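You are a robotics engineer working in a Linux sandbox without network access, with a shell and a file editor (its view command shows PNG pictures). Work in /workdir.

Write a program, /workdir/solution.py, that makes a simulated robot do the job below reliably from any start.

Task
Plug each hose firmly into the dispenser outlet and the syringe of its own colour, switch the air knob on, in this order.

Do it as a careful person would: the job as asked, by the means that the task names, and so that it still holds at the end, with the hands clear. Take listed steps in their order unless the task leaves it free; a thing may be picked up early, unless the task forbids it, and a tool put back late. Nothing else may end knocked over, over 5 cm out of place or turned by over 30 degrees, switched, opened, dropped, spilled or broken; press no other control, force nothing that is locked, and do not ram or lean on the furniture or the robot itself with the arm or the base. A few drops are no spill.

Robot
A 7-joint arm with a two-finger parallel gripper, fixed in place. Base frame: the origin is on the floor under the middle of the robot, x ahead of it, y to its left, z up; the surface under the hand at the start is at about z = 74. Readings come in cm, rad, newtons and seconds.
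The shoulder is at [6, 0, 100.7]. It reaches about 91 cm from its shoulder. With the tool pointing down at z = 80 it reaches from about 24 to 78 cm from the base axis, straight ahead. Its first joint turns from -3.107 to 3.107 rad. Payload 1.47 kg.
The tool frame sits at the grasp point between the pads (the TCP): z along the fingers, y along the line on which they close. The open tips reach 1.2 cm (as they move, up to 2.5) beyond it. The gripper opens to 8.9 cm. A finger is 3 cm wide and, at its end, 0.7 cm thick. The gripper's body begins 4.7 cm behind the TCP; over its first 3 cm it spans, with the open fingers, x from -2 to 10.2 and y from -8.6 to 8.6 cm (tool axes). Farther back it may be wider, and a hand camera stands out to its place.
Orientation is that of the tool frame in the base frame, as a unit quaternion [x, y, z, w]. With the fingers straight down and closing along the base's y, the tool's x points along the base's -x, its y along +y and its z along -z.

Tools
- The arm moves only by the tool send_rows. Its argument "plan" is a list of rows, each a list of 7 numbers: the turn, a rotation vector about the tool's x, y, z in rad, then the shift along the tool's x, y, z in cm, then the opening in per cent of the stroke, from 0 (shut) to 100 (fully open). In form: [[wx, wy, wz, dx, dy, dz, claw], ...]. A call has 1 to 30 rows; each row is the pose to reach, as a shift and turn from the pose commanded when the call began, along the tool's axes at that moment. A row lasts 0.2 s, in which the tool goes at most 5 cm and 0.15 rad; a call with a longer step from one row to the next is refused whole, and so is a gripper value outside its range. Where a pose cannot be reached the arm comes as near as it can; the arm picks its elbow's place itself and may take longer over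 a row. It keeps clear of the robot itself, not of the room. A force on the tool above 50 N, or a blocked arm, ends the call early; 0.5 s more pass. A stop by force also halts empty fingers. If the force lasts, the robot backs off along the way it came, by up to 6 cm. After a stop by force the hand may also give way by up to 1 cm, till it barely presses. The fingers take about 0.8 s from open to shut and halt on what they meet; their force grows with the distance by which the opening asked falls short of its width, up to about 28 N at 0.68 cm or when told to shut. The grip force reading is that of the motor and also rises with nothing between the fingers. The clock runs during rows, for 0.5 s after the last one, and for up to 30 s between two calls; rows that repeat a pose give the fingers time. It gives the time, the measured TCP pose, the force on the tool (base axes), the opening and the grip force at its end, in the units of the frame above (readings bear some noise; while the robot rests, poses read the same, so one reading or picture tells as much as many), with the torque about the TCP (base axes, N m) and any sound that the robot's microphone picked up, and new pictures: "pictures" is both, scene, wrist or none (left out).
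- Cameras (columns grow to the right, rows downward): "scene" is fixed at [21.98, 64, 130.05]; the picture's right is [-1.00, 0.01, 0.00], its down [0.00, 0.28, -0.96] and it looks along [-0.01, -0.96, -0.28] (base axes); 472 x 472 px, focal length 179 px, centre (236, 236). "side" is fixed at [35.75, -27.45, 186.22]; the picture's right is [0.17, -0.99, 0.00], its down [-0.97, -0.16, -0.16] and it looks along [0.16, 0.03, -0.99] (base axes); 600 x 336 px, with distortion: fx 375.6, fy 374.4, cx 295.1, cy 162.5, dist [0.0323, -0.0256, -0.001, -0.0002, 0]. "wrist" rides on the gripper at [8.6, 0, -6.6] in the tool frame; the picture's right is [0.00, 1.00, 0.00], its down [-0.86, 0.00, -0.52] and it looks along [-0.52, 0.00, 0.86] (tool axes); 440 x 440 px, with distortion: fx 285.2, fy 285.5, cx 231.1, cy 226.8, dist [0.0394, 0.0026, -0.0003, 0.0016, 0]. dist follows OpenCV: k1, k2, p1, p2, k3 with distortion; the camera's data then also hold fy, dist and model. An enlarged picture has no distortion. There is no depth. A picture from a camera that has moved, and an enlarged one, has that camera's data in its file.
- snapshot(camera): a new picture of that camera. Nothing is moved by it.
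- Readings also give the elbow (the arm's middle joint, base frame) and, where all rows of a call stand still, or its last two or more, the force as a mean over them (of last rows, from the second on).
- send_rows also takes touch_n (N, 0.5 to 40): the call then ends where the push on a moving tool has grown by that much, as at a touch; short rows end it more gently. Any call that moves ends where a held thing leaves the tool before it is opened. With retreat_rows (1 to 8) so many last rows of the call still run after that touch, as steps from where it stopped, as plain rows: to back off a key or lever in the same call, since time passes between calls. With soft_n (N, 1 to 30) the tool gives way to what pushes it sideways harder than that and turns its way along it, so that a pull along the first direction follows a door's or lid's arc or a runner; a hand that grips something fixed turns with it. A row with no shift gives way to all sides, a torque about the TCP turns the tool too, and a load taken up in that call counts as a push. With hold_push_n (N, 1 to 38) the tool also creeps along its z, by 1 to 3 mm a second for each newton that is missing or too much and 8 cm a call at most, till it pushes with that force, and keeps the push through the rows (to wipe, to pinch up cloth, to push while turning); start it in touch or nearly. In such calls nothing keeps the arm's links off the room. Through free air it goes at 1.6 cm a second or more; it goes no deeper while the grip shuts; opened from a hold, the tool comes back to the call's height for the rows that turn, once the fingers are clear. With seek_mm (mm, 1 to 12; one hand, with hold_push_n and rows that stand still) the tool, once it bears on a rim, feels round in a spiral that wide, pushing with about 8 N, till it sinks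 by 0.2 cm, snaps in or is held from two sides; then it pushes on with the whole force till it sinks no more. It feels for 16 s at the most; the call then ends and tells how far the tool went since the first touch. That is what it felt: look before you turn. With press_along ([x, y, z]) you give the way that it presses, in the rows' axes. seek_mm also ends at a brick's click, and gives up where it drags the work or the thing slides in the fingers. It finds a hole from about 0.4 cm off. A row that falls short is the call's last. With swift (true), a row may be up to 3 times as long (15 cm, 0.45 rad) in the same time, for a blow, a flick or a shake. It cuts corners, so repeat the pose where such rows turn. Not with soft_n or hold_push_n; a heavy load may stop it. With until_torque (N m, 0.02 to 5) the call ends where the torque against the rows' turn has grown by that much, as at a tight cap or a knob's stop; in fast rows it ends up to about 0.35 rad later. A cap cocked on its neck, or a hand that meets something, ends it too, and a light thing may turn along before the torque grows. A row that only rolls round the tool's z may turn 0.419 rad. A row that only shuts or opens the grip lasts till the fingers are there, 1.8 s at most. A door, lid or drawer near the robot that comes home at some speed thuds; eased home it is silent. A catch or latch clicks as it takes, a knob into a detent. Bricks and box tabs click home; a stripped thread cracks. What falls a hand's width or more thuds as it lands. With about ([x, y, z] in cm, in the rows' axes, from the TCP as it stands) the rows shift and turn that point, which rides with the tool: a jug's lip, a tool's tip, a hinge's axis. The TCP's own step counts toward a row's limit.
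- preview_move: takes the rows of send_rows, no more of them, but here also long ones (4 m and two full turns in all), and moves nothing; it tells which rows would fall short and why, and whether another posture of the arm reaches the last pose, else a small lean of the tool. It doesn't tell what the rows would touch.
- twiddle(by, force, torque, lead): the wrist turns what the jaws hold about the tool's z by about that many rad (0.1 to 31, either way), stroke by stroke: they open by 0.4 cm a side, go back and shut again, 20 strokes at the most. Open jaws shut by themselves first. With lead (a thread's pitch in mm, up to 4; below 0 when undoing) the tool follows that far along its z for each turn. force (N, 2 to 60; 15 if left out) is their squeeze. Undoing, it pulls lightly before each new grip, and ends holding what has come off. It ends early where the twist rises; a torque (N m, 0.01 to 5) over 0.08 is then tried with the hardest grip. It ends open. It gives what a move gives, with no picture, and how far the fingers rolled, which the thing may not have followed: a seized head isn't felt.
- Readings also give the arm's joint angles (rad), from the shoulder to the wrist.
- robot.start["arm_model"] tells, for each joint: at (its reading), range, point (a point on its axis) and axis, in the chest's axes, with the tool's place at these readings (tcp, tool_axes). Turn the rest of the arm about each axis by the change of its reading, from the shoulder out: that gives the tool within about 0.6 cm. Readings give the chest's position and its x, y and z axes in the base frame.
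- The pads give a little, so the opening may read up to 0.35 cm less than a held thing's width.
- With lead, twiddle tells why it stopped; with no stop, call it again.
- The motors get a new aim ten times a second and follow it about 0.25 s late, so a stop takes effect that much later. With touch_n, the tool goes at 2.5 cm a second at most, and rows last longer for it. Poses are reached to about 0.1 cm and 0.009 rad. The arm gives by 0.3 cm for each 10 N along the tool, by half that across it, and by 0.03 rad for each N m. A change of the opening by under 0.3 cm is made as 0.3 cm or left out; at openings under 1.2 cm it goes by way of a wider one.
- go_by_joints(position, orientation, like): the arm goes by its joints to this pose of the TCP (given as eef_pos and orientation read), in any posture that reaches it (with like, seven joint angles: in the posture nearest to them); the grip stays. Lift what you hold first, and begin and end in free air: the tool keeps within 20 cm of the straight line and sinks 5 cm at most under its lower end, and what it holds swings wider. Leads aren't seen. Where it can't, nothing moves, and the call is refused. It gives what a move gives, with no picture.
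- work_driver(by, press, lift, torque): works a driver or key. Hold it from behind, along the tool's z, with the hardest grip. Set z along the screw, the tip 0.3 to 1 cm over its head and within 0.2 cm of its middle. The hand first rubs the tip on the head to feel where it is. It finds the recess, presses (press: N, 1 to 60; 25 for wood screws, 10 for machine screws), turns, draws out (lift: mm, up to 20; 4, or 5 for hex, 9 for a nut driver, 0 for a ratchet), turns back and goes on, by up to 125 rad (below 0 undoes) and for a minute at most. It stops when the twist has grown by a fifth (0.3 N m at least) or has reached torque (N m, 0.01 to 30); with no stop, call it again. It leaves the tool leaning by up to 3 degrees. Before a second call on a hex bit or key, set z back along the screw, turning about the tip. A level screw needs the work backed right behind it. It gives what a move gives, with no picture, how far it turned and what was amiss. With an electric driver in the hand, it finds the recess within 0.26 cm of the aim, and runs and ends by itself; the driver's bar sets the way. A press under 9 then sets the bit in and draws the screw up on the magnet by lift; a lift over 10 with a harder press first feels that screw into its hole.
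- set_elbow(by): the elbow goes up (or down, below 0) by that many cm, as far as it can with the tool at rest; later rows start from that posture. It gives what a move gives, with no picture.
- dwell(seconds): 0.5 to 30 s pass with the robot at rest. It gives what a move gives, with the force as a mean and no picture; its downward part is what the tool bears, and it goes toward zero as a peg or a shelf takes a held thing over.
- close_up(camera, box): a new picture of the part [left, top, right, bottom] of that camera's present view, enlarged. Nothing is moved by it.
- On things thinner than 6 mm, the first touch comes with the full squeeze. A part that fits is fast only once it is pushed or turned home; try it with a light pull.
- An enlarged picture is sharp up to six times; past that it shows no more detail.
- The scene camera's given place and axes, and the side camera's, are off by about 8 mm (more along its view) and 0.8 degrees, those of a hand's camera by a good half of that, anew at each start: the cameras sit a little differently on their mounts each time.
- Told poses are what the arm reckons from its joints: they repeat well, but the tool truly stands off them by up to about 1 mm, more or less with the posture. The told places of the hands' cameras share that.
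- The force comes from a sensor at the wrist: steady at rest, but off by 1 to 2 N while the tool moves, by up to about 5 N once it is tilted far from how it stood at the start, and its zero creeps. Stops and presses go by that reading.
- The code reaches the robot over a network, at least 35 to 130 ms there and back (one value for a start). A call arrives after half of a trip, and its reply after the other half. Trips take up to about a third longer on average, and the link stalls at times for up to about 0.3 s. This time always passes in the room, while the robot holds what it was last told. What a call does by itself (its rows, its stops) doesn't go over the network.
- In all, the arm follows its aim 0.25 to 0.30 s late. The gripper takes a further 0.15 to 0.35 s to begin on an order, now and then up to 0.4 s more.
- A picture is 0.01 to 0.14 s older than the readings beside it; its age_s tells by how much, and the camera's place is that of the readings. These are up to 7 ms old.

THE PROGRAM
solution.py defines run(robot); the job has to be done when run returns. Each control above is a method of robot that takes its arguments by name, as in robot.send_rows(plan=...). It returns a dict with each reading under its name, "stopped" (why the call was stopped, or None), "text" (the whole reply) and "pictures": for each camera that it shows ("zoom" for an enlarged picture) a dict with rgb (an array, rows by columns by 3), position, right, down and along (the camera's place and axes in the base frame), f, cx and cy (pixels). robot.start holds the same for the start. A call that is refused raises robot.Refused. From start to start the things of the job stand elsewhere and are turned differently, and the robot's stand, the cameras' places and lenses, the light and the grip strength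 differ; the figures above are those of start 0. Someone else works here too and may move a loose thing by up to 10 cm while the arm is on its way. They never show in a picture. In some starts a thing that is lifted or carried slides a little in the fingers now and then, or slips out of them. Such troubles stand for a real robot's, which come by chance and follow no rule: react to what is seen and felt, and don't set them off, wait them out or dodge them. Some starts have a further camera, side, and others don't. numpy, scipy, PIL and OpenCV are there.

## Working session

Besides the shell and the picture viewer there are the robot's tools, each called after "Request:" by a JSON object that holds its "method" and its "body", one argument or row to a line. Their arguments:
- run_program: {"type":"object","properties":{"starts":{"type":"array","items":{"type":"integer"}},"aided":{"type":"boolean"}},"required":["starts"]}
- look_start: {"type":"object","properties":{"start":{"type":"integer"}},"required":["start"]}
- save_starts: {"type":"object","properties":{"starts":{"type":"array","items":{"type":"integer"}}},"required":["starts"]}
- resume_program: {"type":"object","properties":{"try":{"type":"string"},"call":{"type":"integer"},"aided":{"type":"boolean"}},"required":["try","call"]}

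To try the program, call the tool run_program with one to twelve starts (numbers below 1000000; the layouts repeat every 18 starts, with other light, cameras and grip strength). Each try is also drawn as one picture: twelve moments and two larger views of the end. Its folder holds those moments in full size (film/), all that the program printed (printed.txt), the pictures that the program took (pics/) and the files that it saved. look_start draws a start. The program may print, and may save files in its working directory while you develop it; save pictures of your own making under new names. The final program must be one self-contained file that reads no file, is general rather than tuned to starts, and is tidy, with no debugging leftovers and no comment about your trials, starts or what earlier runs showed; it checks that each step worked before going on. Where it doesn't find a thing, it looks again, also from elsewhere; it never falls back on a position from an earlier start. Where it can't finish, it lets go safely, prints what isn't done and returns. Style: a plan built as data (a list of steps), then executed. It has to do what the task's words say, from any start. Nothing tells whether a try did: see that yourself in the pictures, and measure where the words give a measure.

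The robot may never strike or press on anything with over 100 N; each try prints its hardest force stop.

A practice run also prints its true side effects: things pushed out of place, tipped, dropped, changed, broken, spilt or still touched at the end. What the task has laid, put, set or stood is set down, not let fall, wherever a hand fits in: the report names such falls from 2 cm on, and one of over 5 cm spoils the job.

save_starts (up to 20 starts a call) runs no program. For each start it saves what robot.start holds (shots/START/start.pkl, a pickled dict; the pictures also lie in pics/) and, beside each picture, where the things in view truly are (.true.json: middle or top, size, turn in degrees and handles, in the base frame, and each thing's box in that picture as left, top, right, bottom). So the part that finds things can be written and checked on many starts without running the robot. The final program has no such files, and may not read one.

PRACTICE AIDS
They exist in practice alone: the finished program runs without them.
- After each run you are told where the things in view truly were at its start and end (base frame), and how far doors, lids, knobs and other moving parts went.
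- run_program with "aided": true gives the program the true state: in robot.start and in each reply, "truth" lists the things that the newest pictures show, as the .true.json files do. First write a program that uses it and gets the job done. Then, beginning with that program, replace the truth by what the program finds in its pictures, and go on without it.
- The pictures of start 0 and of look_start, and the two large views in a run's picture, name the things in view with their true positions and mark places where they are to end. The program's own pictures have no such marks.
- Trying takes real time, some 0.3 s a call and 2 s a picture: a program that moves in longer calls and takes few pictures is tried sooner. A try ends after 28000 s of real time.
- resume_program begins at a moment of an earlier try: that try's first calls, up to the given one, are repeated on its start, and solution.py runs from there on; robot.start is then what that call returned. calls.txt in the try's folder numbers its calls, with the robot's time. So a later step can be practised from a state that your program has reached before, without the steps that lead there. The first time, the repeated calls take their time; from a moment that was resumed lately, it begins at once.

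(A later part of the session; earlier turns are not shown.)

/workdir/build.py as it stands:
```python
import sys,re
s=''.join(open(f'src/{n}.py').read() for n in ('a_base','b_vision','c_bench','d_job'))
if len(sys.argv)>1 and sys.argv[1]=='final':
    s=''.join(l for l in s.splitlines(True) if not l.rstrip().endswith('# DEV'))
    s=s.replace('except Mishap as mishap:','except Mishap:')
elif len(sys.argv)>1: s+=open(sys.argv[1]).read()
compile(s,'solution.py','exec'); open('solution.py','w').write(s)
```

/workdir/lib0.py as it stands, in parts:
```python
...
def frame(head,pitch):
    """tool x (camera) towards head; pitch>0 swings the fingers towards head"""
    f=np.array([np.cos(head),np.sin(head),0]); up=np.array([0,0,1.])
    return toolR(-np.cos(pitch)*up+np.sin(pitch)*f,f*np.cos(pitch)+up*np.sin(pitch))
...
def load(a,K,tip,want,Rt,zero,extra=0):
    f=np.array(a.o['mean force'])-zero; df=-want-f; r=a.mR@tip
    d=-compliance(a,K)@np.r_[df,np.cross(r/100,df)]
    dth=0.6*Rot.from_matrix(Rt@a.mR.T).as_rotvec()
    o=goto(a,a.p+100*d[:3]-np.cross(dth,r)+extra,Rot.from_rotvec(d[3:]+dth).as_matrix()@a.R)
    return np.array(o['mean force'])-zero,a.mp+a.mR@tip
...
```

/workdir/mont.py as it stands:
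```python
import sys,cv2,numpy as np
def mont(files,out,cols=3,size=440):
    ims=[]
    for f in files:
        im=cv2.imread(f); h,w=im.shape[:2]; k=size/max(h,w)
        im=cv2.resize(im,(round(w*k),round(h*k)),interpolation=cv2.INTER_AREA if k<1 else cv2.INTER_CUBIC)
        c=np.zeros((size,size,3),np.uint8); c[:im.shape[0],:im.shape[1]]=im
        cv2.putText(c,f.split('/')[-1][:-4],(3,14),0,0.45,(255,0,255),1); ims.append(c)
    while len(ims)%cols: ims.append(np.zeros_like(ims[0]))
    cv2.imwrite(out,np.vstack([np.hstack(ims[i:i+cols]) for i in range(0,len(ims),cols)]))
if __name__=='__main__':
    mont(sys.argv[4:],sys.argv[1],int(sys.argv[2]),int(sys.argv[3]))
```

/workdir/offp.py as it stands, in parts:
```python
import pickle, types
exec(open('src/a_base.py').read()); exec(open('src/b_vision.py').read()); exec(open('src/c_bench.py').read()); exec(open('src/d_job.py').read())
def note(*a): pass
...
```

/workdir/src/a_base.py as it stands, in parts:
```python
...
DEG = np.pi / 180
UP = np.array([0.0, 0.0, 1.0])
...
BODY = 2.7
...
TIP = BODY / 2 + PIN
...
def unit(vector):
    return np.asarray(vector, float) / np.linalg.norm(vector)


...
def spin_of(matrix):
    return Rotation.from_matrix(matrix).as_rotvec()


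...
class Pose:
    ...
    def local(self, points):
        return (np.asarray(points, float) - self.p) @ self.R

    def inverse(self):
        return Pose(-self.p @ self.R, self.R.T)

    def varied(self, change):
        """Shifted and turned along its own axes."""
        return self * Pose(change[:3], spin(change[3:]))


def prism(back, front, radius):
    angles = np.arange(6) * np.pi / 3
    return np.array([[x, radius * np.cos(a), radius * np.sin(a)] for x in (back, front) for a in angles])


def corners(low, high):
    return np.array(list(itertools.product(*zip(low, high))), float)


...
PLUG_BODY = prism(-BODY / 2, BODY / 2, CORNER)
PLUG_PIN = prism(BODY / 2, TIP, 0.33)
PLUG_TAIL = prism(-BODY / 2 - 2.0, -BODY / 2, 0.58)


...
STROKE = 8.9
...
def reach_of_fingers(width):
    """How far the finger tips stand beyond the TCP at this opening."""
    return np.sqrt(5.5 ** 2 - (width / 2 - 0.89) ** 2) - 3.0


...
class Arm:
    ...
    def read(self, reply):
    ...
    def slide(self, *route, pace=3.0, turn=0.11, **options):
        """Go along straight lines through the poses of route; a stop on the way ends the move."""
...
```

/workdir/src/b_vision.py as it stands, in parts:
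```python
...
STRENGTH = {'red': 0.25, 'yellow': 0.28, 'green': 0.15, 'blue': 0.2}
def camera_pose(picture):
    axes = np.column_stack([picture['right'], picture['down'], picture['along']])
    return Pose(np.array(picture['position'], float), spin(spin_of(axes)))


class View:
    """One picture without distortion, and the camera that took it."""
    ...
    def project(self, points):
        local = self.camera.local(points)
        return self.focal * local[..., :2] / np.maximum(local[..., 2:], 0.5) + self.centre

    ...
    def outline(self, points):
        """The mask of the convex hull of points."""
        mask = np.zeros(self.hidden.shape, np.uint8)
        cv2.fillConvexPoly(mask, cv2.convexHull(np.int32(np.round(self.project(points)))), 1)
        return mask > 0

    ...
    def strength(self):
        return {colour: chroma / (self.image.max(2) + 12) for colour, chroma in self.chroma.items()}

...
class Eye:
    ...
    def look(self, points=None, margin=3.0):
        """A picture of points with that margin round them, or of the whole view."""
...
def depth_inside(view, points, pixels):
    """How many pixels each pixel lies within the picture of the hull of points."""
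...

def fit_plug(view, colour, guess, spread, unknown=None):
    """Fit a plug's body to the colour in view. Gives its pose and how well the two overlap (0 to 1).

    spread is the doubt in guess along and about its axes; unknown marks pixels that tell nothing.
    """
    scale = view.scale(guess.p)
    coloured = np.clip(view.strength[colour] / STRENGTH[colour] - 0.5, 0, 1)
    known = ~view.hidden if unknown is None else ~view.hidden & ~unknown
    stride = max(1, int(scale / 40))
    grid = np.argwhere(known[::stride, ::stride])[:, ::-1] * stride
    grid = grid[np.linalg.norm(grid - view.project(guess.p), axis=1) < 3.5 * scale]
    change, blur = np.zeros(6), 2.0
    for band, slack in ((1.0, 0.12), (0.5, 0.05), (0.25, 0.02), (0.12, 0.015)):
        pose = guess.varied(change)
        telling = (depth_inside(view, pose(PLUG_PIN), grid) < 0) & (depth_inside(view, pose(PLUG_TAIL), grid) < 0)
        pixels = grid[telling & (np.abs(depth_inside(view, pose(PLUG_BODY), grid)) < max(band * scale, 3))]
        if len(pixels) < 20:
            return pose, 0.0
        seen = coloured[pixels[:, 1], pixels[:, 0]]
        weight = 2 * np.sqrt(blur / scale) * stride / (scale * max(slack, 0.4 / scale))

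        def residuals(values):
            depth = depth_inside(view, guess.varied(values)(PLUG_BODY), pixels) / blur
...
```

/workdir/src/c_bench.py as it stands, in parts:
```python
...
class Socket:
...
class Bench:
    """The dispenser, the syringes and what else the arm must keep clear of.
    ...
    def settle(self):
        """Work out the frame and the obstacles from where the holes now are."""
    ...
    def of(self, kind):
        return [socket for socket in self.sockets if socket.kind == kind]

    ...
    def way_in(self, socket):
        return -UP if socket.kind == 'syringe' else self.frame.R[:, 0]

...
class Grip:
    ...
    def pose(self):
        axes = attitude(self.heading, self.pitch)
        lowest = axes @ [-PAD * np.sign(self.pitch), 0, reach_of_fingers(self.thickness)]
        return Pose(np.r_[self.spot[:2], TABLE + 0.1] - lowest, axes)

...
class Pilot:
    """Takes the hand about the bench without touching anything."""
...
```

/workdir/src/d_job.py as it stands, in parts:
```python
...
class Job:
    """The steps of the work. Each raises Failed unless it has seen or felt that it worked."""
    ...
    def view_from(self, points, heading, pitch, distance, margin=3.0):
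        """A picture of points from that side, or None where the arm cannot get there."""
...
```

```bash
cd /workdir && cat > showhand.py <<'EOF'
import sys,pickle,glob
exec(open('src/a_base.py').read()); exec(open('src/b_vision.py').read())
def loadhand(f):
    d=pickle.load(open(f,'rb'))
    v=View.__new__(View); v.image=d[0].astype(np.float32); v.focal=d[1]; v.centre=d[2]; v.camera=Pose(d[3],d[4]); v.hidden=np.zeros(v.image.shape[:2],bool)
    return v,Pose(d[5],d[6]),Pose(d[7],d[8]),d[9],d[10],(Pose(d[11],d[12]) if len(d)>11 else None)
def drawp(img,v,pose,col):
    for P in (PLUG_BODY,PLUG_PIN):
        h=cv2.convexHull(np.float32(v.project(pose(P))))
        cv2.polylines(img,[np.int32(np.round(h*16))],True,col,1,cv2.LINE_AA,4)
if __name__=='__main__':
    tiles=[]
    for f in sys.argv[3:]:
        v,g,p,c,w,_=loadhand(f)
        img=np.uint8(np.clip(v.image*1.2,0,255))[:,:,::-1].copy()
        drawp(img,v,g,(255,255,255)); drawp(img,v,p,(255,0,255))
        img=cv2.resize(img,(400,400),interpolation=cv2.INTER_AREA); cv2.putText(img,f[-13:],(3,14),0,0.45,(255,255,0),1)
        tiles.append(img)
    n=int(sys.argv[2])
    while len(tiles)%n: tiles.append(tiles[0]*0)
    cv2.imwrite(sys.argv[1],np.vstack([np.hstack(tiles[i:i+n]) for i in range(0,len(tiles),n)]))
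EOF
python showhand.py m.png 4 runs/013_start0/hand_0{128,134,181,188,227,234,276,284,327,336,380,408}.pkl
```

```text
(no output)
```

View /workdir/m.png

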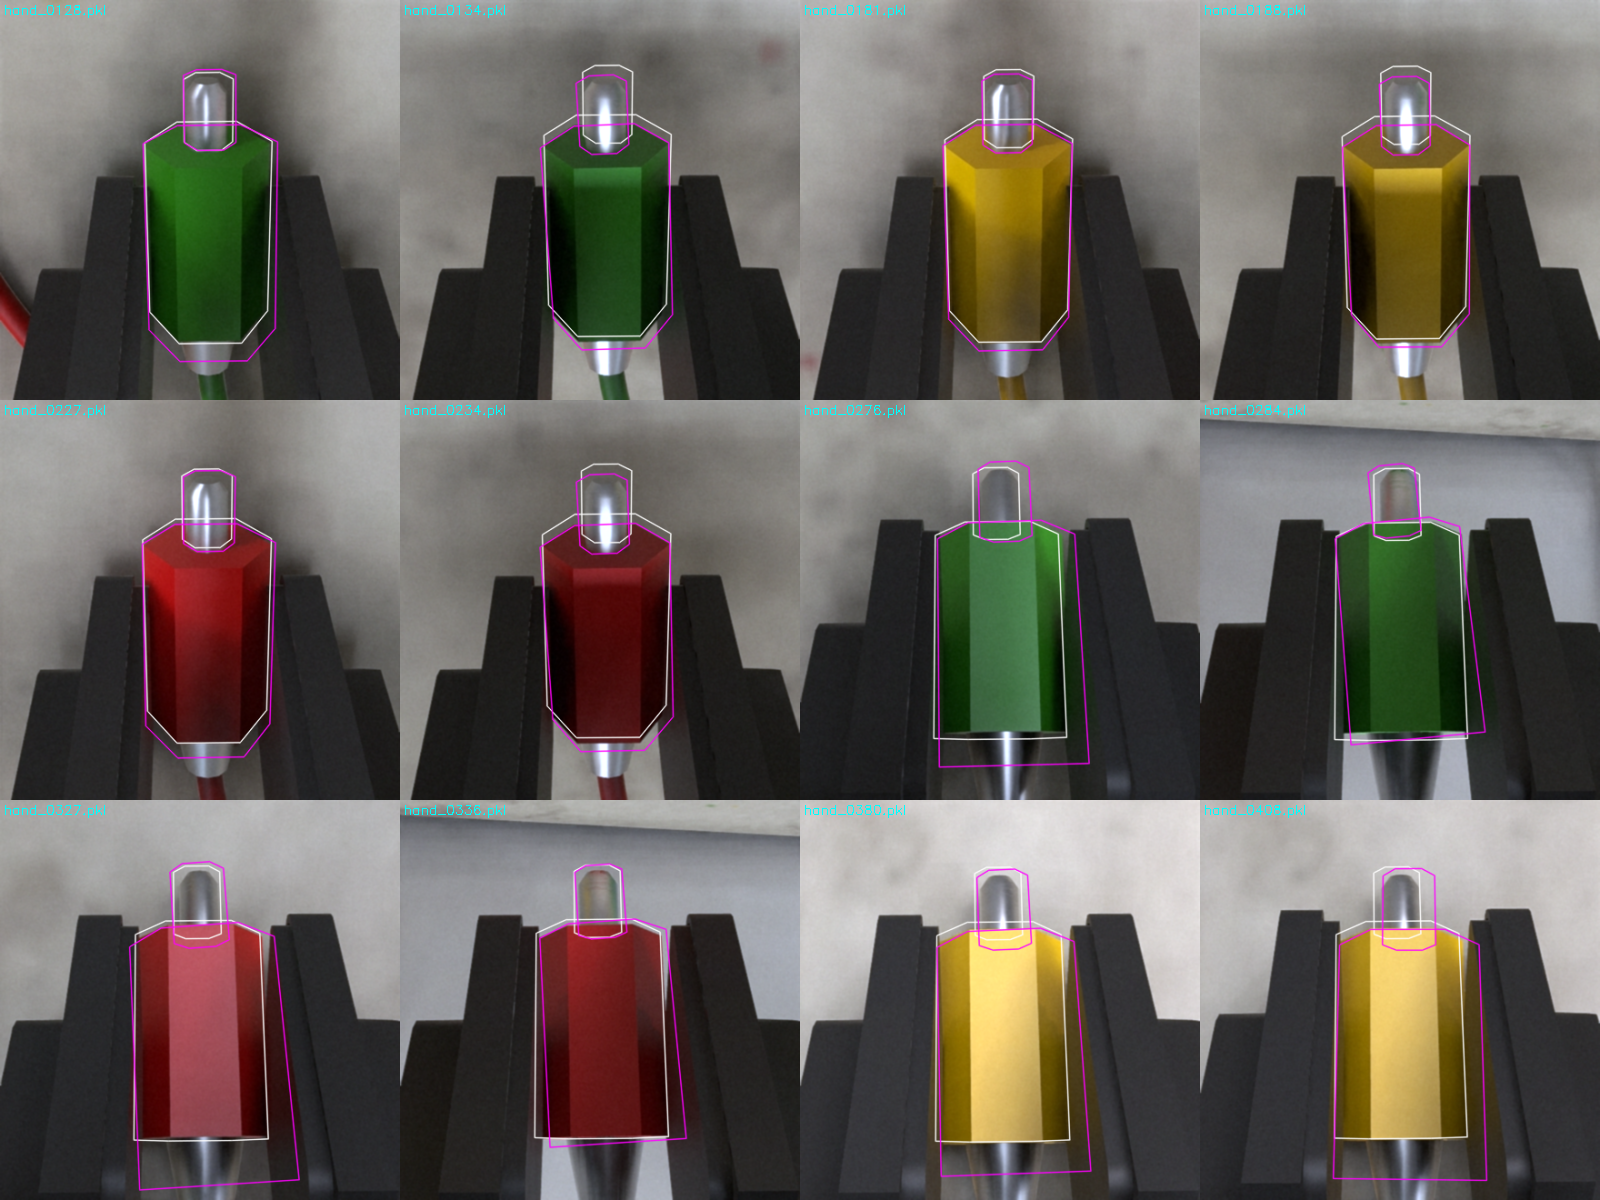

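```bash
cd /workdir && awk 'NR>=60 && NR<=112' runs/013_start0/calls.txt | cut -c1-150
```

```text
60 94.5 s send_rows
61 95.9 s send_rows
62 98.5 s send_rows
63 100.2 s send_rows
64 101.6 s send_rows
65 103.1 s send_rows
66 106.3 s send_rows
67 110.1 s go_by_joints
68 111.6 s send_rows
69 111.7 s close_up
70 112.6 s go_by_joints
71 112.6 s close_up
72 113.5 s go_by_joints
73 113.5 s close_up
74 116.2 s go_by_joints
75 116.3 s close_up
76 120.0 s go_by_joints
77 121.4 s send_rows
78 121.5 s close_up
79 123.5 s send_rows
80 124.8 s send_rows
81 127.0 s send_rows
82 128.1 s send_rows
83 128.2 s close_up
84 134.8 s send_rows
85 134.9 s close_up
86 136.9 s send_rows
87 138.0 s send_rows
88 139.2 s send_rows
89 140.3 s send_rows
90 141.5 s send_rows
91 142.6 s send_rows
92 143.8 s send_rows
93 144.9 s send_rows
94 146.1 s send_rows
95 147.2 s send_rows
96 148.4 s send_rows
97 149.5 s send_rows
98 150.7 s send_rows
99 151.8 s send_rows
100 153.0 s send_rows
101 154.2 s send_rows
102 155.9 s send_rows
103 157.1 s send_rows
104 158.2 s send_rows
105 160.8 s send_rows
106 161.9 s send_rows
107 163.3 s send_rows
108 164.4 s send_rows
109 166.8 s send_rows
110 168.2 s send_rows
111 169.9 s go_by_joints
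112 171.3 s send_rows
```

```bash
cd /workdir && cat > x_resume.py <<'EOF'


def mkjob(robot, cal):
    job = Job(robot)
    mount, gain, knob, socks = pickle.load(open(cal, 'rb'))
    job.bench = Bench(knob, {c: h for k, c, h in socks if k == 'syringe'}, job.arm.chain.shoulder)
    job.bench.sockets += [Socket(k, c, h) for k, c, h in socks if k == 'outlet']
    job.bench.settle(); job.pilot = Pilot(job.arm, job.bench); job.eye.mount = mount; job.eye.gain = gain
    return job
def sock(job, kind, colour):
    return next(s for s in job.bench.of(kind) if s.colour == colour)
def truth(job, colour):
    out = []
    for t in job.eye.truth or []:
        if t['name'].startswith(colour + ' hose plug'): out.append((job.bench.frame.local(t['centre']), t.get('yaw'), t.get('size')))
    return out
EOF
python - <<'EOF'
import pickle,base64
s=open('/workdir/x_resume.py').read()
s=s.replace("pickle.load(open(cal, 'rb'))","pickle.loads(__import__('base64').b64decode(cal))")
open('/workdir/x_resume.py','w').write(s)
EOF
cat > mkx.py <<'EOF'
import sys,base64,subprocess
# usage: mkx.py cal.pkl exp.py
cal=base64.b64encode(open(sys.argv[1],'rb').read()).decode()
open('x_tmp.py','w').write(open('x_resume.py').read()+f'CAL = {cal!r}\n'+open(sys.argv[2]).read())
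subprocess.run(['python','build.py','x_tmp.py'],check=True)
EOF
cat > e1.py <<'EOF'
def run(robot):
    job = mkjob(robot, CAL); arm = job.arm; arm.opening = 100 * 3.2 / STROKE
    s = sock(job, 'outlet', 'green'); job.dbg = s.hole
    v = job.eye.look(s.hole - 2 * job.bench.way_in(s), margin=3.5)
    print(truth(job, 'green'), job.bench.frame.local(s.hole))
    robot.close_up(camera='side', box=[200, 0, 330, 80])
    arm.slide(arm.pose - 4 * arm.pose.R[:, 2], arm.pose + 10 * unit(0.4 * UP - arm.pose.R[:, 2]), pace=1.5)
    job.view_from(s.hole - 2 * job.bench.way_in(s), -90, 60, 20)
    job.view_from(s.hole - 2 * job.bench.way_in(s), 90, 75, 20)
    job.view_from(s.hole - 2 * job.bench.way_in(s), 90, 60, 26)
    print(truth(job, 'green'))
EOF
python mkx.py runs/013_start0/cal.pkl e1.py
```

```text
(no output)
```

Request:
{"method": "resume_program", "body": {
  "try": "013_start0",
  "call": 104,
  "aided": true
}}

```text
start 0: the program crashed; ended at 158 s after 0 calls; force stops 0; side effects: none; picture: runs/014_start0/film.png
truly, at the start (base frame, cm): yellow hose middle [44.5, -17.7, 74.3]; yellow hose plug middle [45.4, 6.5, 74.7], turned -2.0 degrees; yellow hose plug middle [43.7, -41.9, 74.7], turned 178.0 degrees; green hose middle [57.1, -34.7, 74.3]; green hose plug middle [53.9, -10.6, 74.7], turned 8.0 degrees; green hose plug middle [60.4, -58.6, 74.7], turned -172.0 degrees; red hose middle [51.7, -13.8, 74.3]; red hose plug middle [50.0, 10.3, 74.7], turned 4.0 degrees; red hose plug middle [53.3, -38.0, 74.7], turned -176.0 degrees; air knob middle [69.6, -11.1, 84.2], turned to 0.0 degrees (shut 0.0, open 90.0); green bangle middle [47.0, 20.4, 74.4], turned 143.0 degrees; wide blue bangle middle [55.7, 20.4, 74.7],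 turned 124.0 degrees
truly, at the end (base frame, cm): yellow hose middle [44.5, -17.7, 74.3]; yellow hose plug middle [45.4, 6.5, 74.7], turned -2.0 degrees; yellow hose plug middle [43.7, -41.9, 74.7], turned 178.0 degrees; green hose middle [55.1, -36.8, 75.1]; green hose plug middle [63.3, -19.2, 78.4], turned -89.0 degrees; green hose plug middle [54.9, -60.0, 74.7], turned 178.0 degrees; red hose middle [51.1, -14.1, 74.3]; red hose plug middle [50.0, 10.3, 74.7], turned 4.0 degrees; red hose plug middle [53.2, -38.1, 74.7], turned -166.0 degrees; air knob middle [69.6, -11.1, 84.2], turned to 0.0 degrees (shut 0.0, open 90.0); wide pink bangle middle [64.4, 20.4, 75.0], turned 107.0 degrees; wide blue bangle middle [55.7, 20.4, 74.7], turned 124.0 degrees; white bangle middle [73.1, 20.4, 74.4], turned 128.0 degrees; green bangle middle [47.0, 20.4, 74.4], turned 143.0 degrees
truly, parts that move: air knob turns from 0 (shut) to 90 (open) degrees: 0 at the start, 0 to 0 on the way, 0 at the end
Traceback (most recent call last):
  File "solution.py", line 1333, in run
    job = mkjob(robot, CAL); arm = job.arm; arm.opening = 100 * 3.2 / STROKE
  File "solution.py", line 1318, in mkjob
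    job = Job(robot)
  File "solution.py", line 817, in __init__
    self.eye = Eye(self.arm)
               ~~~^^^^^^^^^^
  File "solution.py", line 379, in __init__
    picture = arm.robot.start['pictures']['wrist']
              ~~~~~~~~~~~~~~~~~~~~~~~~~~~^^^^^^^^^
KeyError: 'wrist'
```

```bash
cd /workdir && python - <<'EOF'
s=open('x_resume.py').read()
s=s.replace("    job = Job(robot)\n","    if 'wrist' not in (robot.start.get('pictures') or {}):\n        r = robot.snapshot(camera='wrist'); robot.start.update({k: v for k, v in r.items() if k != 'text'})\n    job = Job(robot)\n")
open('x_resume.py','w').write(s)
EOF
python mkx.py runs/013_start0/cal.pkl e1.py
```

```text
(no output)
```

Request:
{"method": "resume_program", "body": {
  "try": "013_start0",
  "call": 104,
  "aided": true
}}

```text
start 0: the program ran to its end; ended at 161 s after 4 calls; force stops 0; side effects: none; picture: runs/015_start0/film.png
truly, at the start (base frame, cm): yellow hose middle [44.5, -17.7, 74.3]; yellow hose plug middle [45.4, 6.5, 74.7], turned -2.0 degrees; yellow hose plug middle [43.7, -41.9, 74.7], turned 178.0 degrees; green hose middle [57.1, -34.7, 74.3]; green hose plug middle [53.9, -10.6, 74.7], turned 8.0 degrees; green hose plug middle [60.4, -58.6, 74.7], turned -172.0 degrees; red hose middle [51.7, -13.8, 74.3]; red hose plug middle [50.0, 10.3, 74.7], turned 4.0 degrees; red hose plug middle [53.3, -38.0, 74.7], turned -176.0 degrees; air knob middle [69.6, -11.1, 84.2], turned to 0.0 degrees (shut 0.0, open 90.0); green bangle middle [47.0, 20.4, 74.4], turned 143.0 degrees; wide blue bangle middle [55.7, 20.4, 74.7], turned 124.0 degrees
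truly, at the end (base frame, cm): yellow hose middle [44.5, -17.7, 74.3]; yellow hose plug middle [45.4, 6.5, 74.7], turned -2.0 degrees; yellow hose plug middle [43.7, -41.9, 74.7], turned 178.0 degrees; green hose middle [55.1, -36.8, 75.1]; green hose plug middle [63.3, -19.2, 78.4], turned -89.0 degrees; green hose plug middle [54.9, -60.0, 74.7], turned 178.0 degrees; red hose middle [51.1, -14.1, 74.3]; red hose plug middle [50.0, 10.3, 74.7], turned 4.0 degrees; red hose plug middle [53.2, -38.1, 74.7], turned -166.0 degrees; air knob middle [69.6, -11.1, 84.2], turned to 0.0 degrees (shut 0.0, open 90.0); wide pink bangle middle [64.4, 20.4, 75.0], turned 107.0 degrees; wide blue bangle middle [55.7, 20.4, 74.7], turned 124.0 degrees; white bangle middle [73.1, 20.4, 74.4], turned 128.0 degrees; green bangle middle [47.0, 20.4, 74.4], turned 143.0 degrees
truly, parts that move: air knob turns from 0 (shut) to 90 (open) degrees: 0 at the start, 0 to 0 on the way, 0 at the end
[(array([-6.28, -8.2 , 78.4 ]), -89.0, [1.7, 1.5, 4.5]), (array([-14.55, -49.02,  74.7 ]), 178.0, [1.7, 1.5, 4.5])] [-4.62 -8.22 78.57]
[(array([-6.28, -8.2 , 78.4 ]), -89.0, [1.7, 1.5, 4.5]), (array([-14.55, -49.02,  74.7 ]), 178.0, [1.7, 1.5, 4.5])]
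```

```bash
cd /workdir && ls runs/015_start0/pics; cat runs/015_start0/log.txt; python mont.py m.png 3 500 runs/015_start0/pics/*zoom*.png runs/015_start0/pics/*wrist*.png
```

```text
130_wrist.json
130_wrist.png
131_zoom.json
131_zoom.png
132_zoom.json
132_zoom.png
   no view -90 60 20
   no view 90 75 20
   no view 90 60 26
```

View /workdir/m.png

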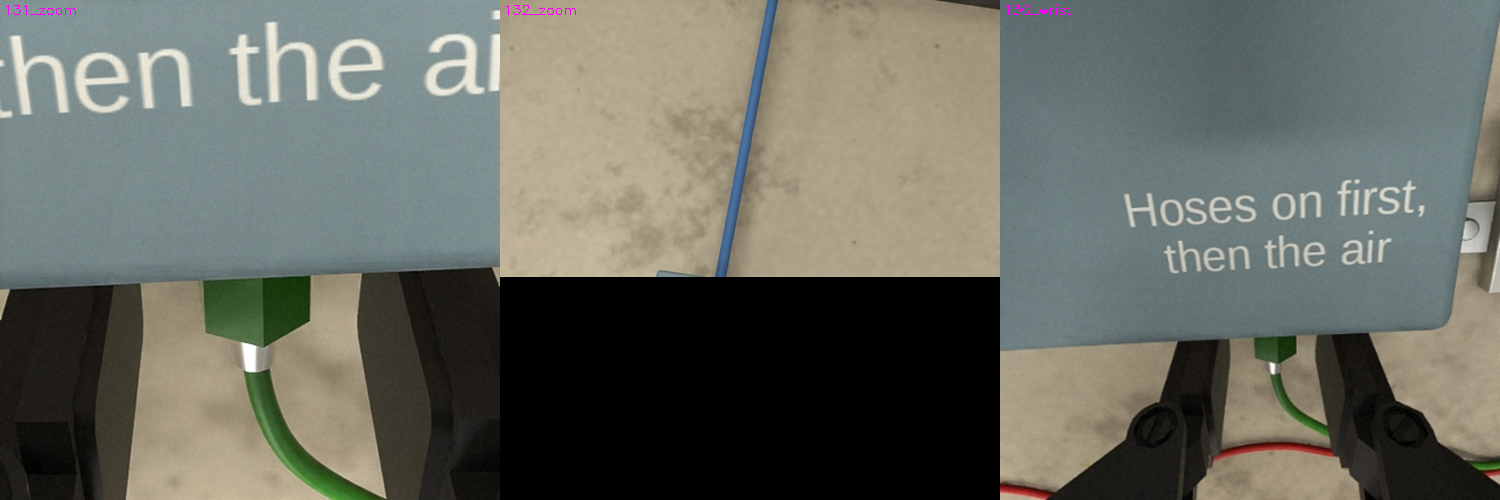

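```bash
cd /workdir && python - <<'EOF'
import re
s=open('src/a_base.py').read()
s=s.replace("PLUG_TAIL = prism(-BODY / 2 - 2.0, -BODY / 2, 0.58)\n","PLUG_FERRULE = prism(-BODY / 2 - 0.9, -BODY / 2, 0.58)\nPLUG_TAIL = prism(-BODY / 2 - 2.0, -BODY / 2 - 0.7, 0.58)\n")
open('src/a_base.py','w').write(s)
s=open('src/b_vision.py').read()
s=s.replace('''def fit_plug(view, colour, guess, spread, unknown=None):
    """Fit a plug's body to the colour in view. Gives its pose and how well the two overlap (0 to 1).

    spread is the doubt in guess along and about its axes; unknown marks pixels that tell nothing.
    """
    scale = view.scale(guess.p)
    coloured = np.clip(view.strength[colour] / STRENGTH[colour] - 0.5, 0, 1)
    known = ~view.hidden if unknown is None else ~view.hidden & ~unknown
    stride = max(1, int(scale / 40))
    grid = np.argwhere(known[::stride, ::stride])[:, ::-1] * stride
''','''def fit_plug(view, colour, guess, spread):
    """Fit a plug's body to the colour in view. Gives its pose and how well the two overlap (0 to 1).

    spread is the doubt in guess along and about its axes.
    """
    scale = view.scale(guess.p)
    coloured = np.clip(view.strength[colour] / STRENGTH[colour] - 0.5, 0, 1)
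    covers = [PLUG_PIN, PLUG_TAIL] + [PLUG_FERRULE] * bool(guess.local(view.camera.p)[0] < -BODY)
    stride = max(1, int(scale / 40))
    grid = np.argwhere(~view.hidden[::stride, ::stride])[:, ::-1] * stride
''')
s=s.replace("telling = (depth_inside(view, pose(PLUG_PIN), grid) < 0) & (depth_inside(view, pose(PLUG_TAIL), grid) < 0)","telling = np.all([depth_inside(view, pose(cover), grid) < 0 for cover in covers], axis=0)")
open('src/b_vision.py','w').write(s)
EOF
cat > t16.py <<'EOF'
import sys,glob
sys.argv=sys.argv[:1]; __name__='x'
exec(open('showhand.py').read())
job_seat=None
st=pickle.load(open('shots/0/start.pkl','rb'))
seat=Pose(np.array(st['eef_pos']),Rotation.from_quat(st['orientation']).as_matrix()).inverse()*camera_pose(st['pictures']['wrist'])
mount=pickle.load(open('runs/013_start0/cal.pkl','rb'))[0]
tiles=[]
for f in sorted(glob.glob('runs/013_start0/hand_*.pkl'))[:12]:
    v,g,p,c,w,tool=loadhand(f)
    held=tool.inverse()*g
    tool2=v.camera*seat.varied(mount).inverse()
    g=tool2*held
    tip=reach_of_fingers(w)
    for sgn in (1,-1):
        v.hidden|=v.outline(tool2(corners((-1.6,sgn*(w/2-0.06),-3),(1.6,sgn*2.5,tip+0.06))))
    p,o=fit_plug(v,c,g,np.array([0.4,0.05,0.2,0.1,0.07,0.01]))
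    ch=g.inverse()*p
    print(f[-8:],tool.local(tool2.p),ch.p,spin_of(ch.R)/DEG,round(o,3),ch([TIP,0,0])-[TIP,0,0])
    img=np.uint8(np.clip(v.image*1.2,0,255))[:,:,::-1].copy(); img[v.hidden,0]=120
    drawp(img,v,g,(255,255,255)); drawp(img,v,p,(255,0,255)); tiles.append(cv2.resize(img,(400,400),interpolation=cv2.INTER_AREA))
cv2.imwrite('m.png',np.vstack([np.hstack(tiles[i:i+4]) for i in range(0,12,4)]))
EOF
python t16.py
```

```text
0128.pkl [ 0.04 -0.07  0.03] [-0.11 -0.04 -0.08] [ 0.68 -1.15  0.12] 0.996 [-0.11 -0.04 -0.03]
0134.pkl [-0.04 -0.04 -0.02] [-0.2  -0.07 -0.25] [-4.11 -0.46  0.94] 0.975 [-0.2  -0.03 -0.23]
0181.pkl [ 0.02 -0.06  0.  ] [-0.14 -0.05 -0.12] [ 0.02 -1.23 -0.11] 0.995 [-0.14 -0.05 -0.07]
0188.pkl [-0.02 -0.03 -0.02] [-0.02 -0.08  0.17] [-20.71 -11.49   0.71] 0.94 [-0.06  0.03  0.6 ]
0227.pkl [-0.01 -0.04  0.03] [-0.1  -0.05 -0.06] [-0.32 -1.2  -0.09] 0.996 [-0.1  -0.05 -0.02]
0234.pkl [-0.05 -0.03 -0.02] [-0.18 -0.06 -0.21] [-4.66 -0.85  0.86] 0.968 [-0.18 -0.03 -0.17]
0276.pkl [-0.01  0.02 -0.01] [ 0.09 -0.03 -0.22] [ 0.07 -1.68 -0.14] 0.995 [ 0.09 -0.03 -0.16]
0284.pkl [ 0.    0.01 -0.  ] [ 0.09 -0.03 -0.3 ] [-0.56 -1.14 -0.05] 0.996 [ 0.09 -0.03 -0.26]
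0327.pkl [-0.    0.01 -0.01] [ 0.03 -0.02 -0.2 ] [ 0.2  -1.35 -0.06] 0.992 [ 0.03 -0.02 -0.15]
0336.pkl [ 0.02  0.   -0.06] [ 0.04 -0.03 -0.31] [-1.02 -2.16  0.19] 0.993 [ 0.04 -0.02 -0.23]
0380.pkl [ 0.01 -0.01 -0.03] [-0.01 -0.03 -0.29] [ 0.35 -1.12  0.28] 0.988 [-0.01 -0.02 -0.25]
0408.pkl [-0.01  0.02 -0.04] [ 0.    0.   -0.06] [ 0.17 -0.88 -0.  ] 0.984 [ 0.    0.   -0.03]
```

View /workdir/m.png

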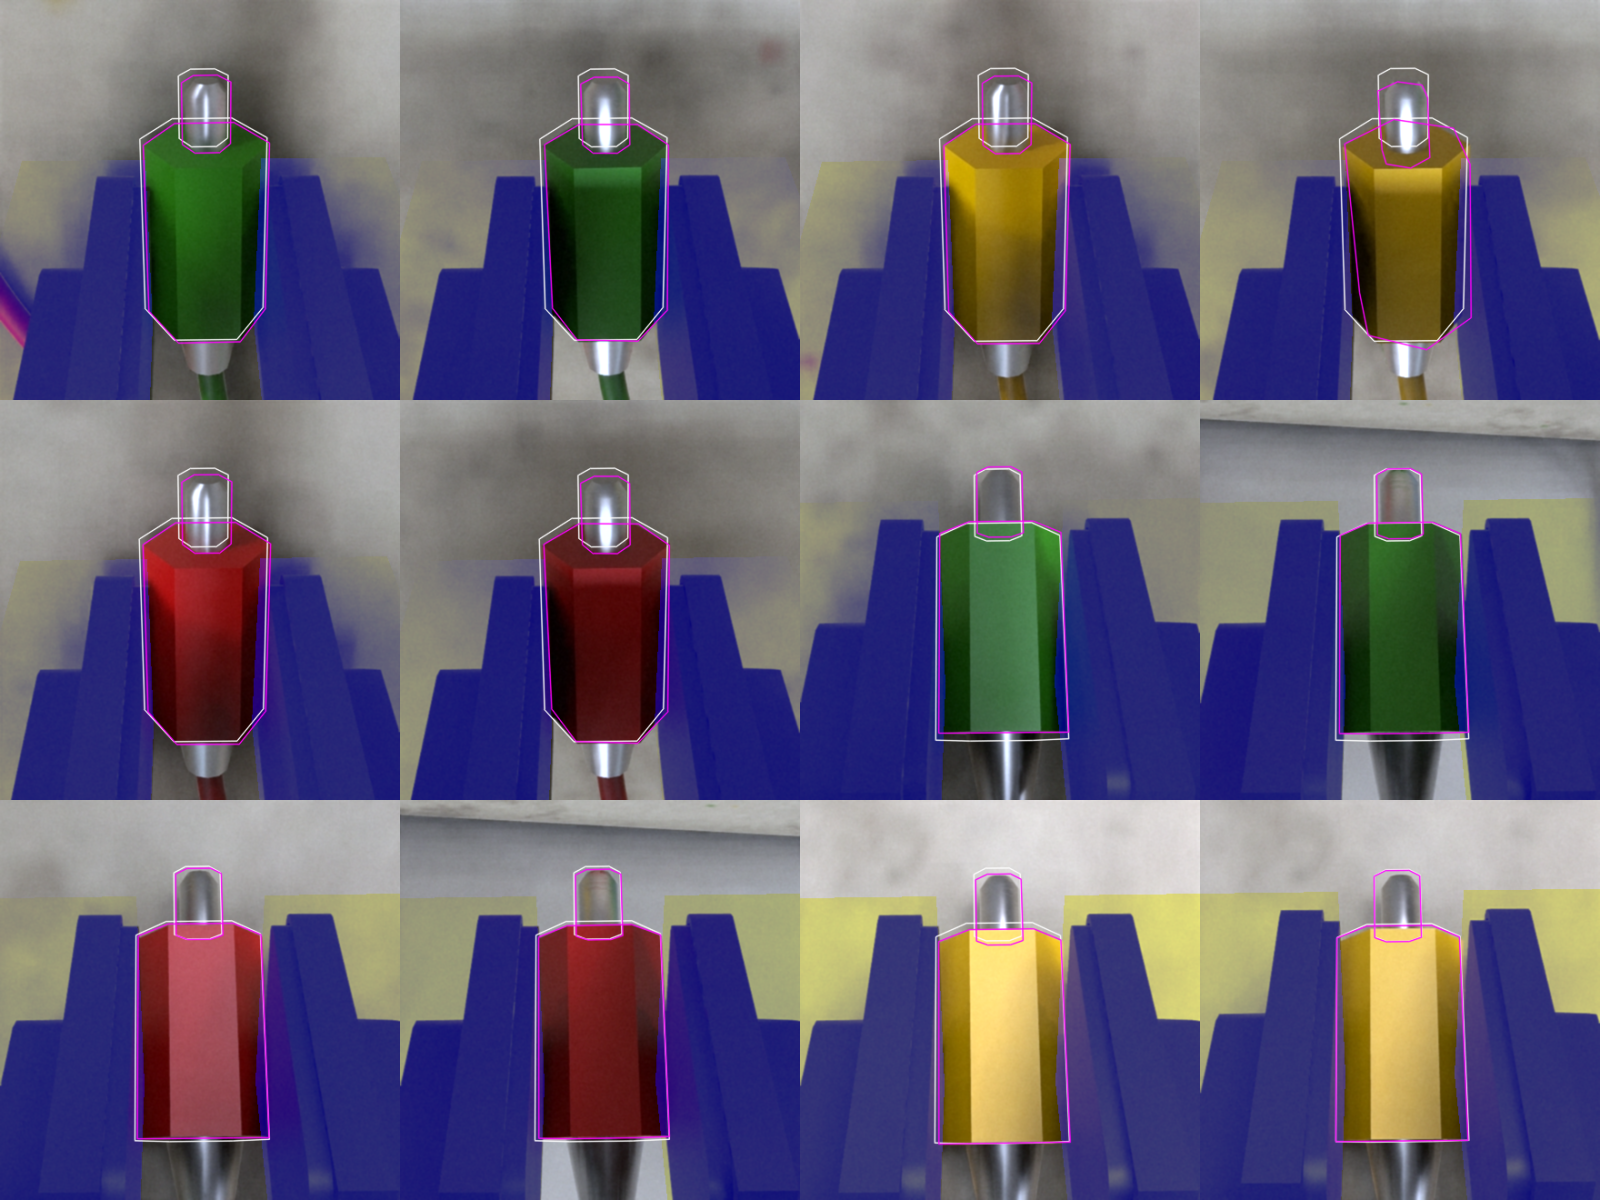

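```bash
cd /workdir && cat > t16.py <<'EOF'
import sys,glob
sys.argv=sys.argv[:1]; __name__='x'
exec(open('showhand.py').read())
st=pickle.load(open('shots/0/start.pkl','rb'))
seat=Pose(np.array(st['eef_pos']),Rotation.from_quat(st['orientation']).as_matrix()).inverse()*camera_pose(st['pictures']['wrist'])
mount=pickle.load(open('runs/013_start0/cal.pkl','rb'))[0]
for f in sorted(glob.glob('runs/013_start0/hand_*.pkl'))[:16]:
    v,g,p,c,w,tool=loadhand(f)
    held=tool.inverse()*g
    tool2=v.camera*seat.varied(mount).inverse()
    g=tool2*held
    tip=reach_of_fingers(w)
    for sgn in (1,-1):
        v.hidden|=v.outline(tool2(corners((-1.6,sgn*(w/2-0.1),-3),(1.6,sgn*2.5,tip+0.0))))
    v.hidden|=v.image.max(2)<25
    p1,o1=fit_plug(v,c,g,np.array([0.3,0.05,0.002,0.002,0.002,0.002]))
    p,o=fit_plug(v,c,g,np.array([0.4,0.05,0.2,0.1,0.07,0.01]))
    ch=g.inverse()*p
    print(f[-8:],g.local(p1.p),round(o1,3),'|',ch.p,spin_of(ch.R)/DEG,round(o,3),ch([TIP,0,0])-[TIP,0,0])
    for dz,dx,dp in ((-0.4,0,0),(0.4,0,0),(0,0,0.2),(0,0,-0.2)):
        g2=g.varied(np.array([dx,0,dz,0,dp,0]))
        p1,o1=fit_plug(v,c,g2,np.array([0.3,0.05,0.002,0.002,0.002,0.002]))
        p,o=fit_plug(v,c,g2,np.array([0.4,0.05,0.3,0.1,0.15,0.01])); ch=g.inverse()*p
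        if f[-8:-4] in('0134','0188','0284','0336'): print('      ',dz,dp,g2.local(p1.p),round(o1,3),'|',spin_of(ch.R)/DEG,round(o,3),ch([TIP,0,0])-[TIP,0,0])
EOF
python t16.py
```

```text
0128.pkl [-0.07 -0.04 -0.  ] 0.992 | [-0.1  -0.04 -0.07] [ 0.61 -1.42  0.14] 0.996 [-0.1  -0.04 -0.01]
0134.pkl [-0.09 -0.04 -0.  ] 0.982 | [-0.17 -0.04 -0.19] [ 0.42 -1.67  0.35] 0.996 [-0.17 -0.03 -0.12]
       -0.4 0 [-0.26 -0.04  0.  ] 0.991 | [ 0.42 -1.49  0.34] 0.996 [-0.18 -0.03 -0.14]
       0.4 0 [ 0.1  -0.05 -0.  ] 0.947 | [ 0.29 -1.82  0.28] 0.997 [-0.16 -0.03 -0.1 ]
       0 0.2 [-0.02 -0.05 -0.  ] 0.939 | [-0.08 -1.2   0.37] 0.975 [-0.18 -0.03 -0.16]
       0 -0.2 [-0.07 -0.02 -0.  ] 0.984 | [ 0.76 -2.12  0.34] 0.996 [-0.17 -0.03 -0.1 ]
0181.pkl [-0.08 -0.05 -0.  ] 0.989 | [-0.13 -0.05 -0.11] [-0.22 -1.53 -0.09] 0.994 [-0.13 -0.05 -0.05]
0188.pkl [-0.1  -0.04 -0.  ] 0.983 | [-0.17 -0.05 -0.18] [-0.33 -1.8   0.19] 0.997 [-0.18 -0.04 -0.1 ]
       -0.4 0 [-0.28 -0.05  0.  ] 0.987 | [-0.29 -1.58  0.17] 0.997 [-0.18 -0.04 -0.13]
       0.4 0 [ 0.09 -0.05 -0.  ] 0.952 | [-0.31 -2.24  0.14] 0.996 [-0.17 -0.04 -0.07]
       0 0.2 [-0.03 -0.05 -0.  ] 0.941 | [-1.97 16.26  0.4 ] 0.938 [-0.36 -0.06 -0.98]
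       0 -0.2 [-0.09 -0.04  0.  ] 0.982 | [-0.07 -2.33  0.16] 0.996 [-0.17 -0.04 -0.08]
0227.pkl [-0.07 -0.05 -0.  ] 0.993 | [-0.1  -0.05 -0.05] [-0.34 -1.4  -0.07] 0.996 [-0.1  -0.05  0.  ]
0234.pkl [-0.08 -0.04 -0.  ] 0.985 | [-0.15 -0.04 -0.15] [-0.07 -1.6   0.25] 0.996 [-0.15 -0.03 -0.09]
0276.pkl [ 0.07 -0.03 -0.  ] 0.976 | [ 0.08 -0.02 -0.16] [ 0.61 -1.66 -0.02] 0.991 [ 0.08 -0.02 -0.1 ]
0284.pkl [ 0.07 -0.03 -0.  ] 0.976 | [ 0.09 -0.04 -0.31] [-0.72 -1.03 -0.04] 0.996 [ 0.09 -0.04 -0.27]
       -0.4 0 [ 0.11 -0.04  0.  ] 0.996 | [-0.23  0.01  0.04] 0.996 [ 0.1  -0.04 -0.37]
       0.4 0 [ 0.02 -0.01 -0.  ] 0.952 | [ 0.09 -1.36 -0.01] 0.961 [ 0.01 -0.    0.36]
       0 0.2 [ 0.04 -0.04 -0.  ] 0.982 | [-0.61 -0.58  0.08] 0.999 [ 0.1  -0.03 -0.32]
       0 -0.2 [ 0.14  0.06 -0.  ] 0.97 | [-0.92 -1.75 -0.14] 0.995 [ 0.08 -0.04 -0.21]
0327.pkl [ 0.01 -0.01 -0.  ] 0.977 | [ 0.02  0.   -0.06] [ 0.16 -1.32  0.  ] 0.983 [ 0.02  0.   -0.01]
0336.pkl [ 0.01 -0.01 -0.  ] 0.976 | [ 0.05 -0.03 -0.36] [-0.41 -0.04  0.09] 0.993 [ 0.05 -0.03 -0.36]
       -0.4 0 [ 0.05 -0.03  0.  ] 0.996 | [-0.76  0.1   0.09] 0.996 [ 0.05 -0.03 -0.39]
       0.4 0 [-0.02  0.02 -0.  ] 0.952 | [-0.4  -0.07  0.08] 0.993 [ 0.05 -0.03 -0.35]
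       0 0.2 [-0.01 -0.04 -0.  ] 0.981 | [-0.82 -0.71  0.16] 1.0 [ 0.05 -0.02 -0.34]
       0 -0.2 [ 0.09  0.05 -0.  ] 0.97 | [-0.21 -2.93  0.08] 0.994 [ 0.05 -0.02 -0.23]
0380.pkl [-0.03 -0.02 -0.  ] 0.975 | [-0.02  0.   -0.17] [ 0.43 -1.08  0.16] 0.988 [-0.02  0.01 -0.13]
0408.pkl [-0.   -0.02 -0.  ] 0.98 | [ 0.01 -0.01 -0.2 ] [ 0.3  -0.9   0.11] 0.992 [ 0.01 -0.01 -0.16]
0437.pkl [-0.03 -0.02 -0.  ] 0.979 | [-0.02 -0.02 -0.22] [ 0.02 -1.09  0.3 ] 0.99 [-0.02 -0.01 -0.18]
0465.pkl [-0.02 -0.02 -0.  ] 0.974 | [-0.   -0.03 -0.24] [-0.25 -1.62  0.21] 0.989 [-0.   -0.02 -0.18]
0493.pkl [-0.02  0.02 -0.  ] 0.971 | [-0.01 -0.01 -0.26] [ 0.85 -1.19  0.34] 0.989 [-0.01 -0.   -0.22]
0521.pkl [-0.01 -0.03 -0.  ] 0.971 | [ 0.01 -0.02 -0.24] [ 0.55 -1.35  0.06] 0.988 [ 0.01 -0.01 -0.19]
```

```bash
cd /workdir && python - <<'EOF'
import json,glob,collections
c=collections.Counter()
for f in glob.glob('shots/*/pics/*.true.json'):
    d=json.load(open(f)); d=d if isinstance(d,list) else d.get('things',d)
    for t in d:
        if 'hose' not in t['name']: c[(t['name'],tuple(t.get('size',())))]+=1
for k in sorted(c): print(k,c[k])
import pickle
L=pickle.load(open('layouts.pkl','rb')); print(L[1])
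EOF
```

```text
('air knob', ()) 54
('green bangle', (5.6, 5.6, 0.8)) 3
('wide blue bangle', (5.6, 5.6, 1.4)) 6
('wide pink bangle', (5.6, 5.6, 2.0)) 3
{'knob': array([39.4, 52. , 84.2]), 'yaw': 45, 'plugs': [('y', array([-16.68772004,  16.54629868]), 89.0), ('y', array([-17.88980156, -31.89051583]), -91.0), ('g', array([-20.71822869,   9.26309883]), 88.0), ('g', array([-21.99102089, -39.103005  ]), -92.0), ('r', array([-6.22253967,  6.64680374]), 95.0), ('r', array([ -2.33345238, -41.64858941]), -85.0)], 'model': {'at': [1.34268, -0.04259, 0.00995, 1.56975, 0.00052, 1.61373, -1.78896], 'range': [[-3.05433, 3.05433], [-2.02458, 2.05949], [-3.05433, 3.05433], [-0.05236, 3.15905], [-3.05433, 3.05433], [-1.65806, 3.10669], [-3.05433, 3.05433]], 'point': [[6.0, 0.0, 0.0], [6.0, 0.0, 0.0], [5.72, -1.21, 29.27], [6.85, 3.91, 29.5], [14.18, 36.99, 38.73], [14.18, 36.99, 38.73], [15.83, 44.41, 29.03]], 'axis': [[0.0, 0.0, 1.0], [-0.9741, 0.2262, 0.0], [-0.0096, -0.0414, 0.9991], [-0.9763, 0.2165, -0.0004], [0.2162, 0.9754, 0.0435], [-0.9763, 0.2164, 0.0001], [0.0001, 0.0006, -1.0]], 'slides': [False, False, False, False, False, False, False], 'tcp': [15.83, 44.42, 14.05], 'tool_axes': [[-1.0, 0.0, -0.0001], [0.0, 1.0, 0.0006], [0.0001, 0.0006, -1.0]]}, 'eef': [15.82, 44.42, 114.74]}
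```

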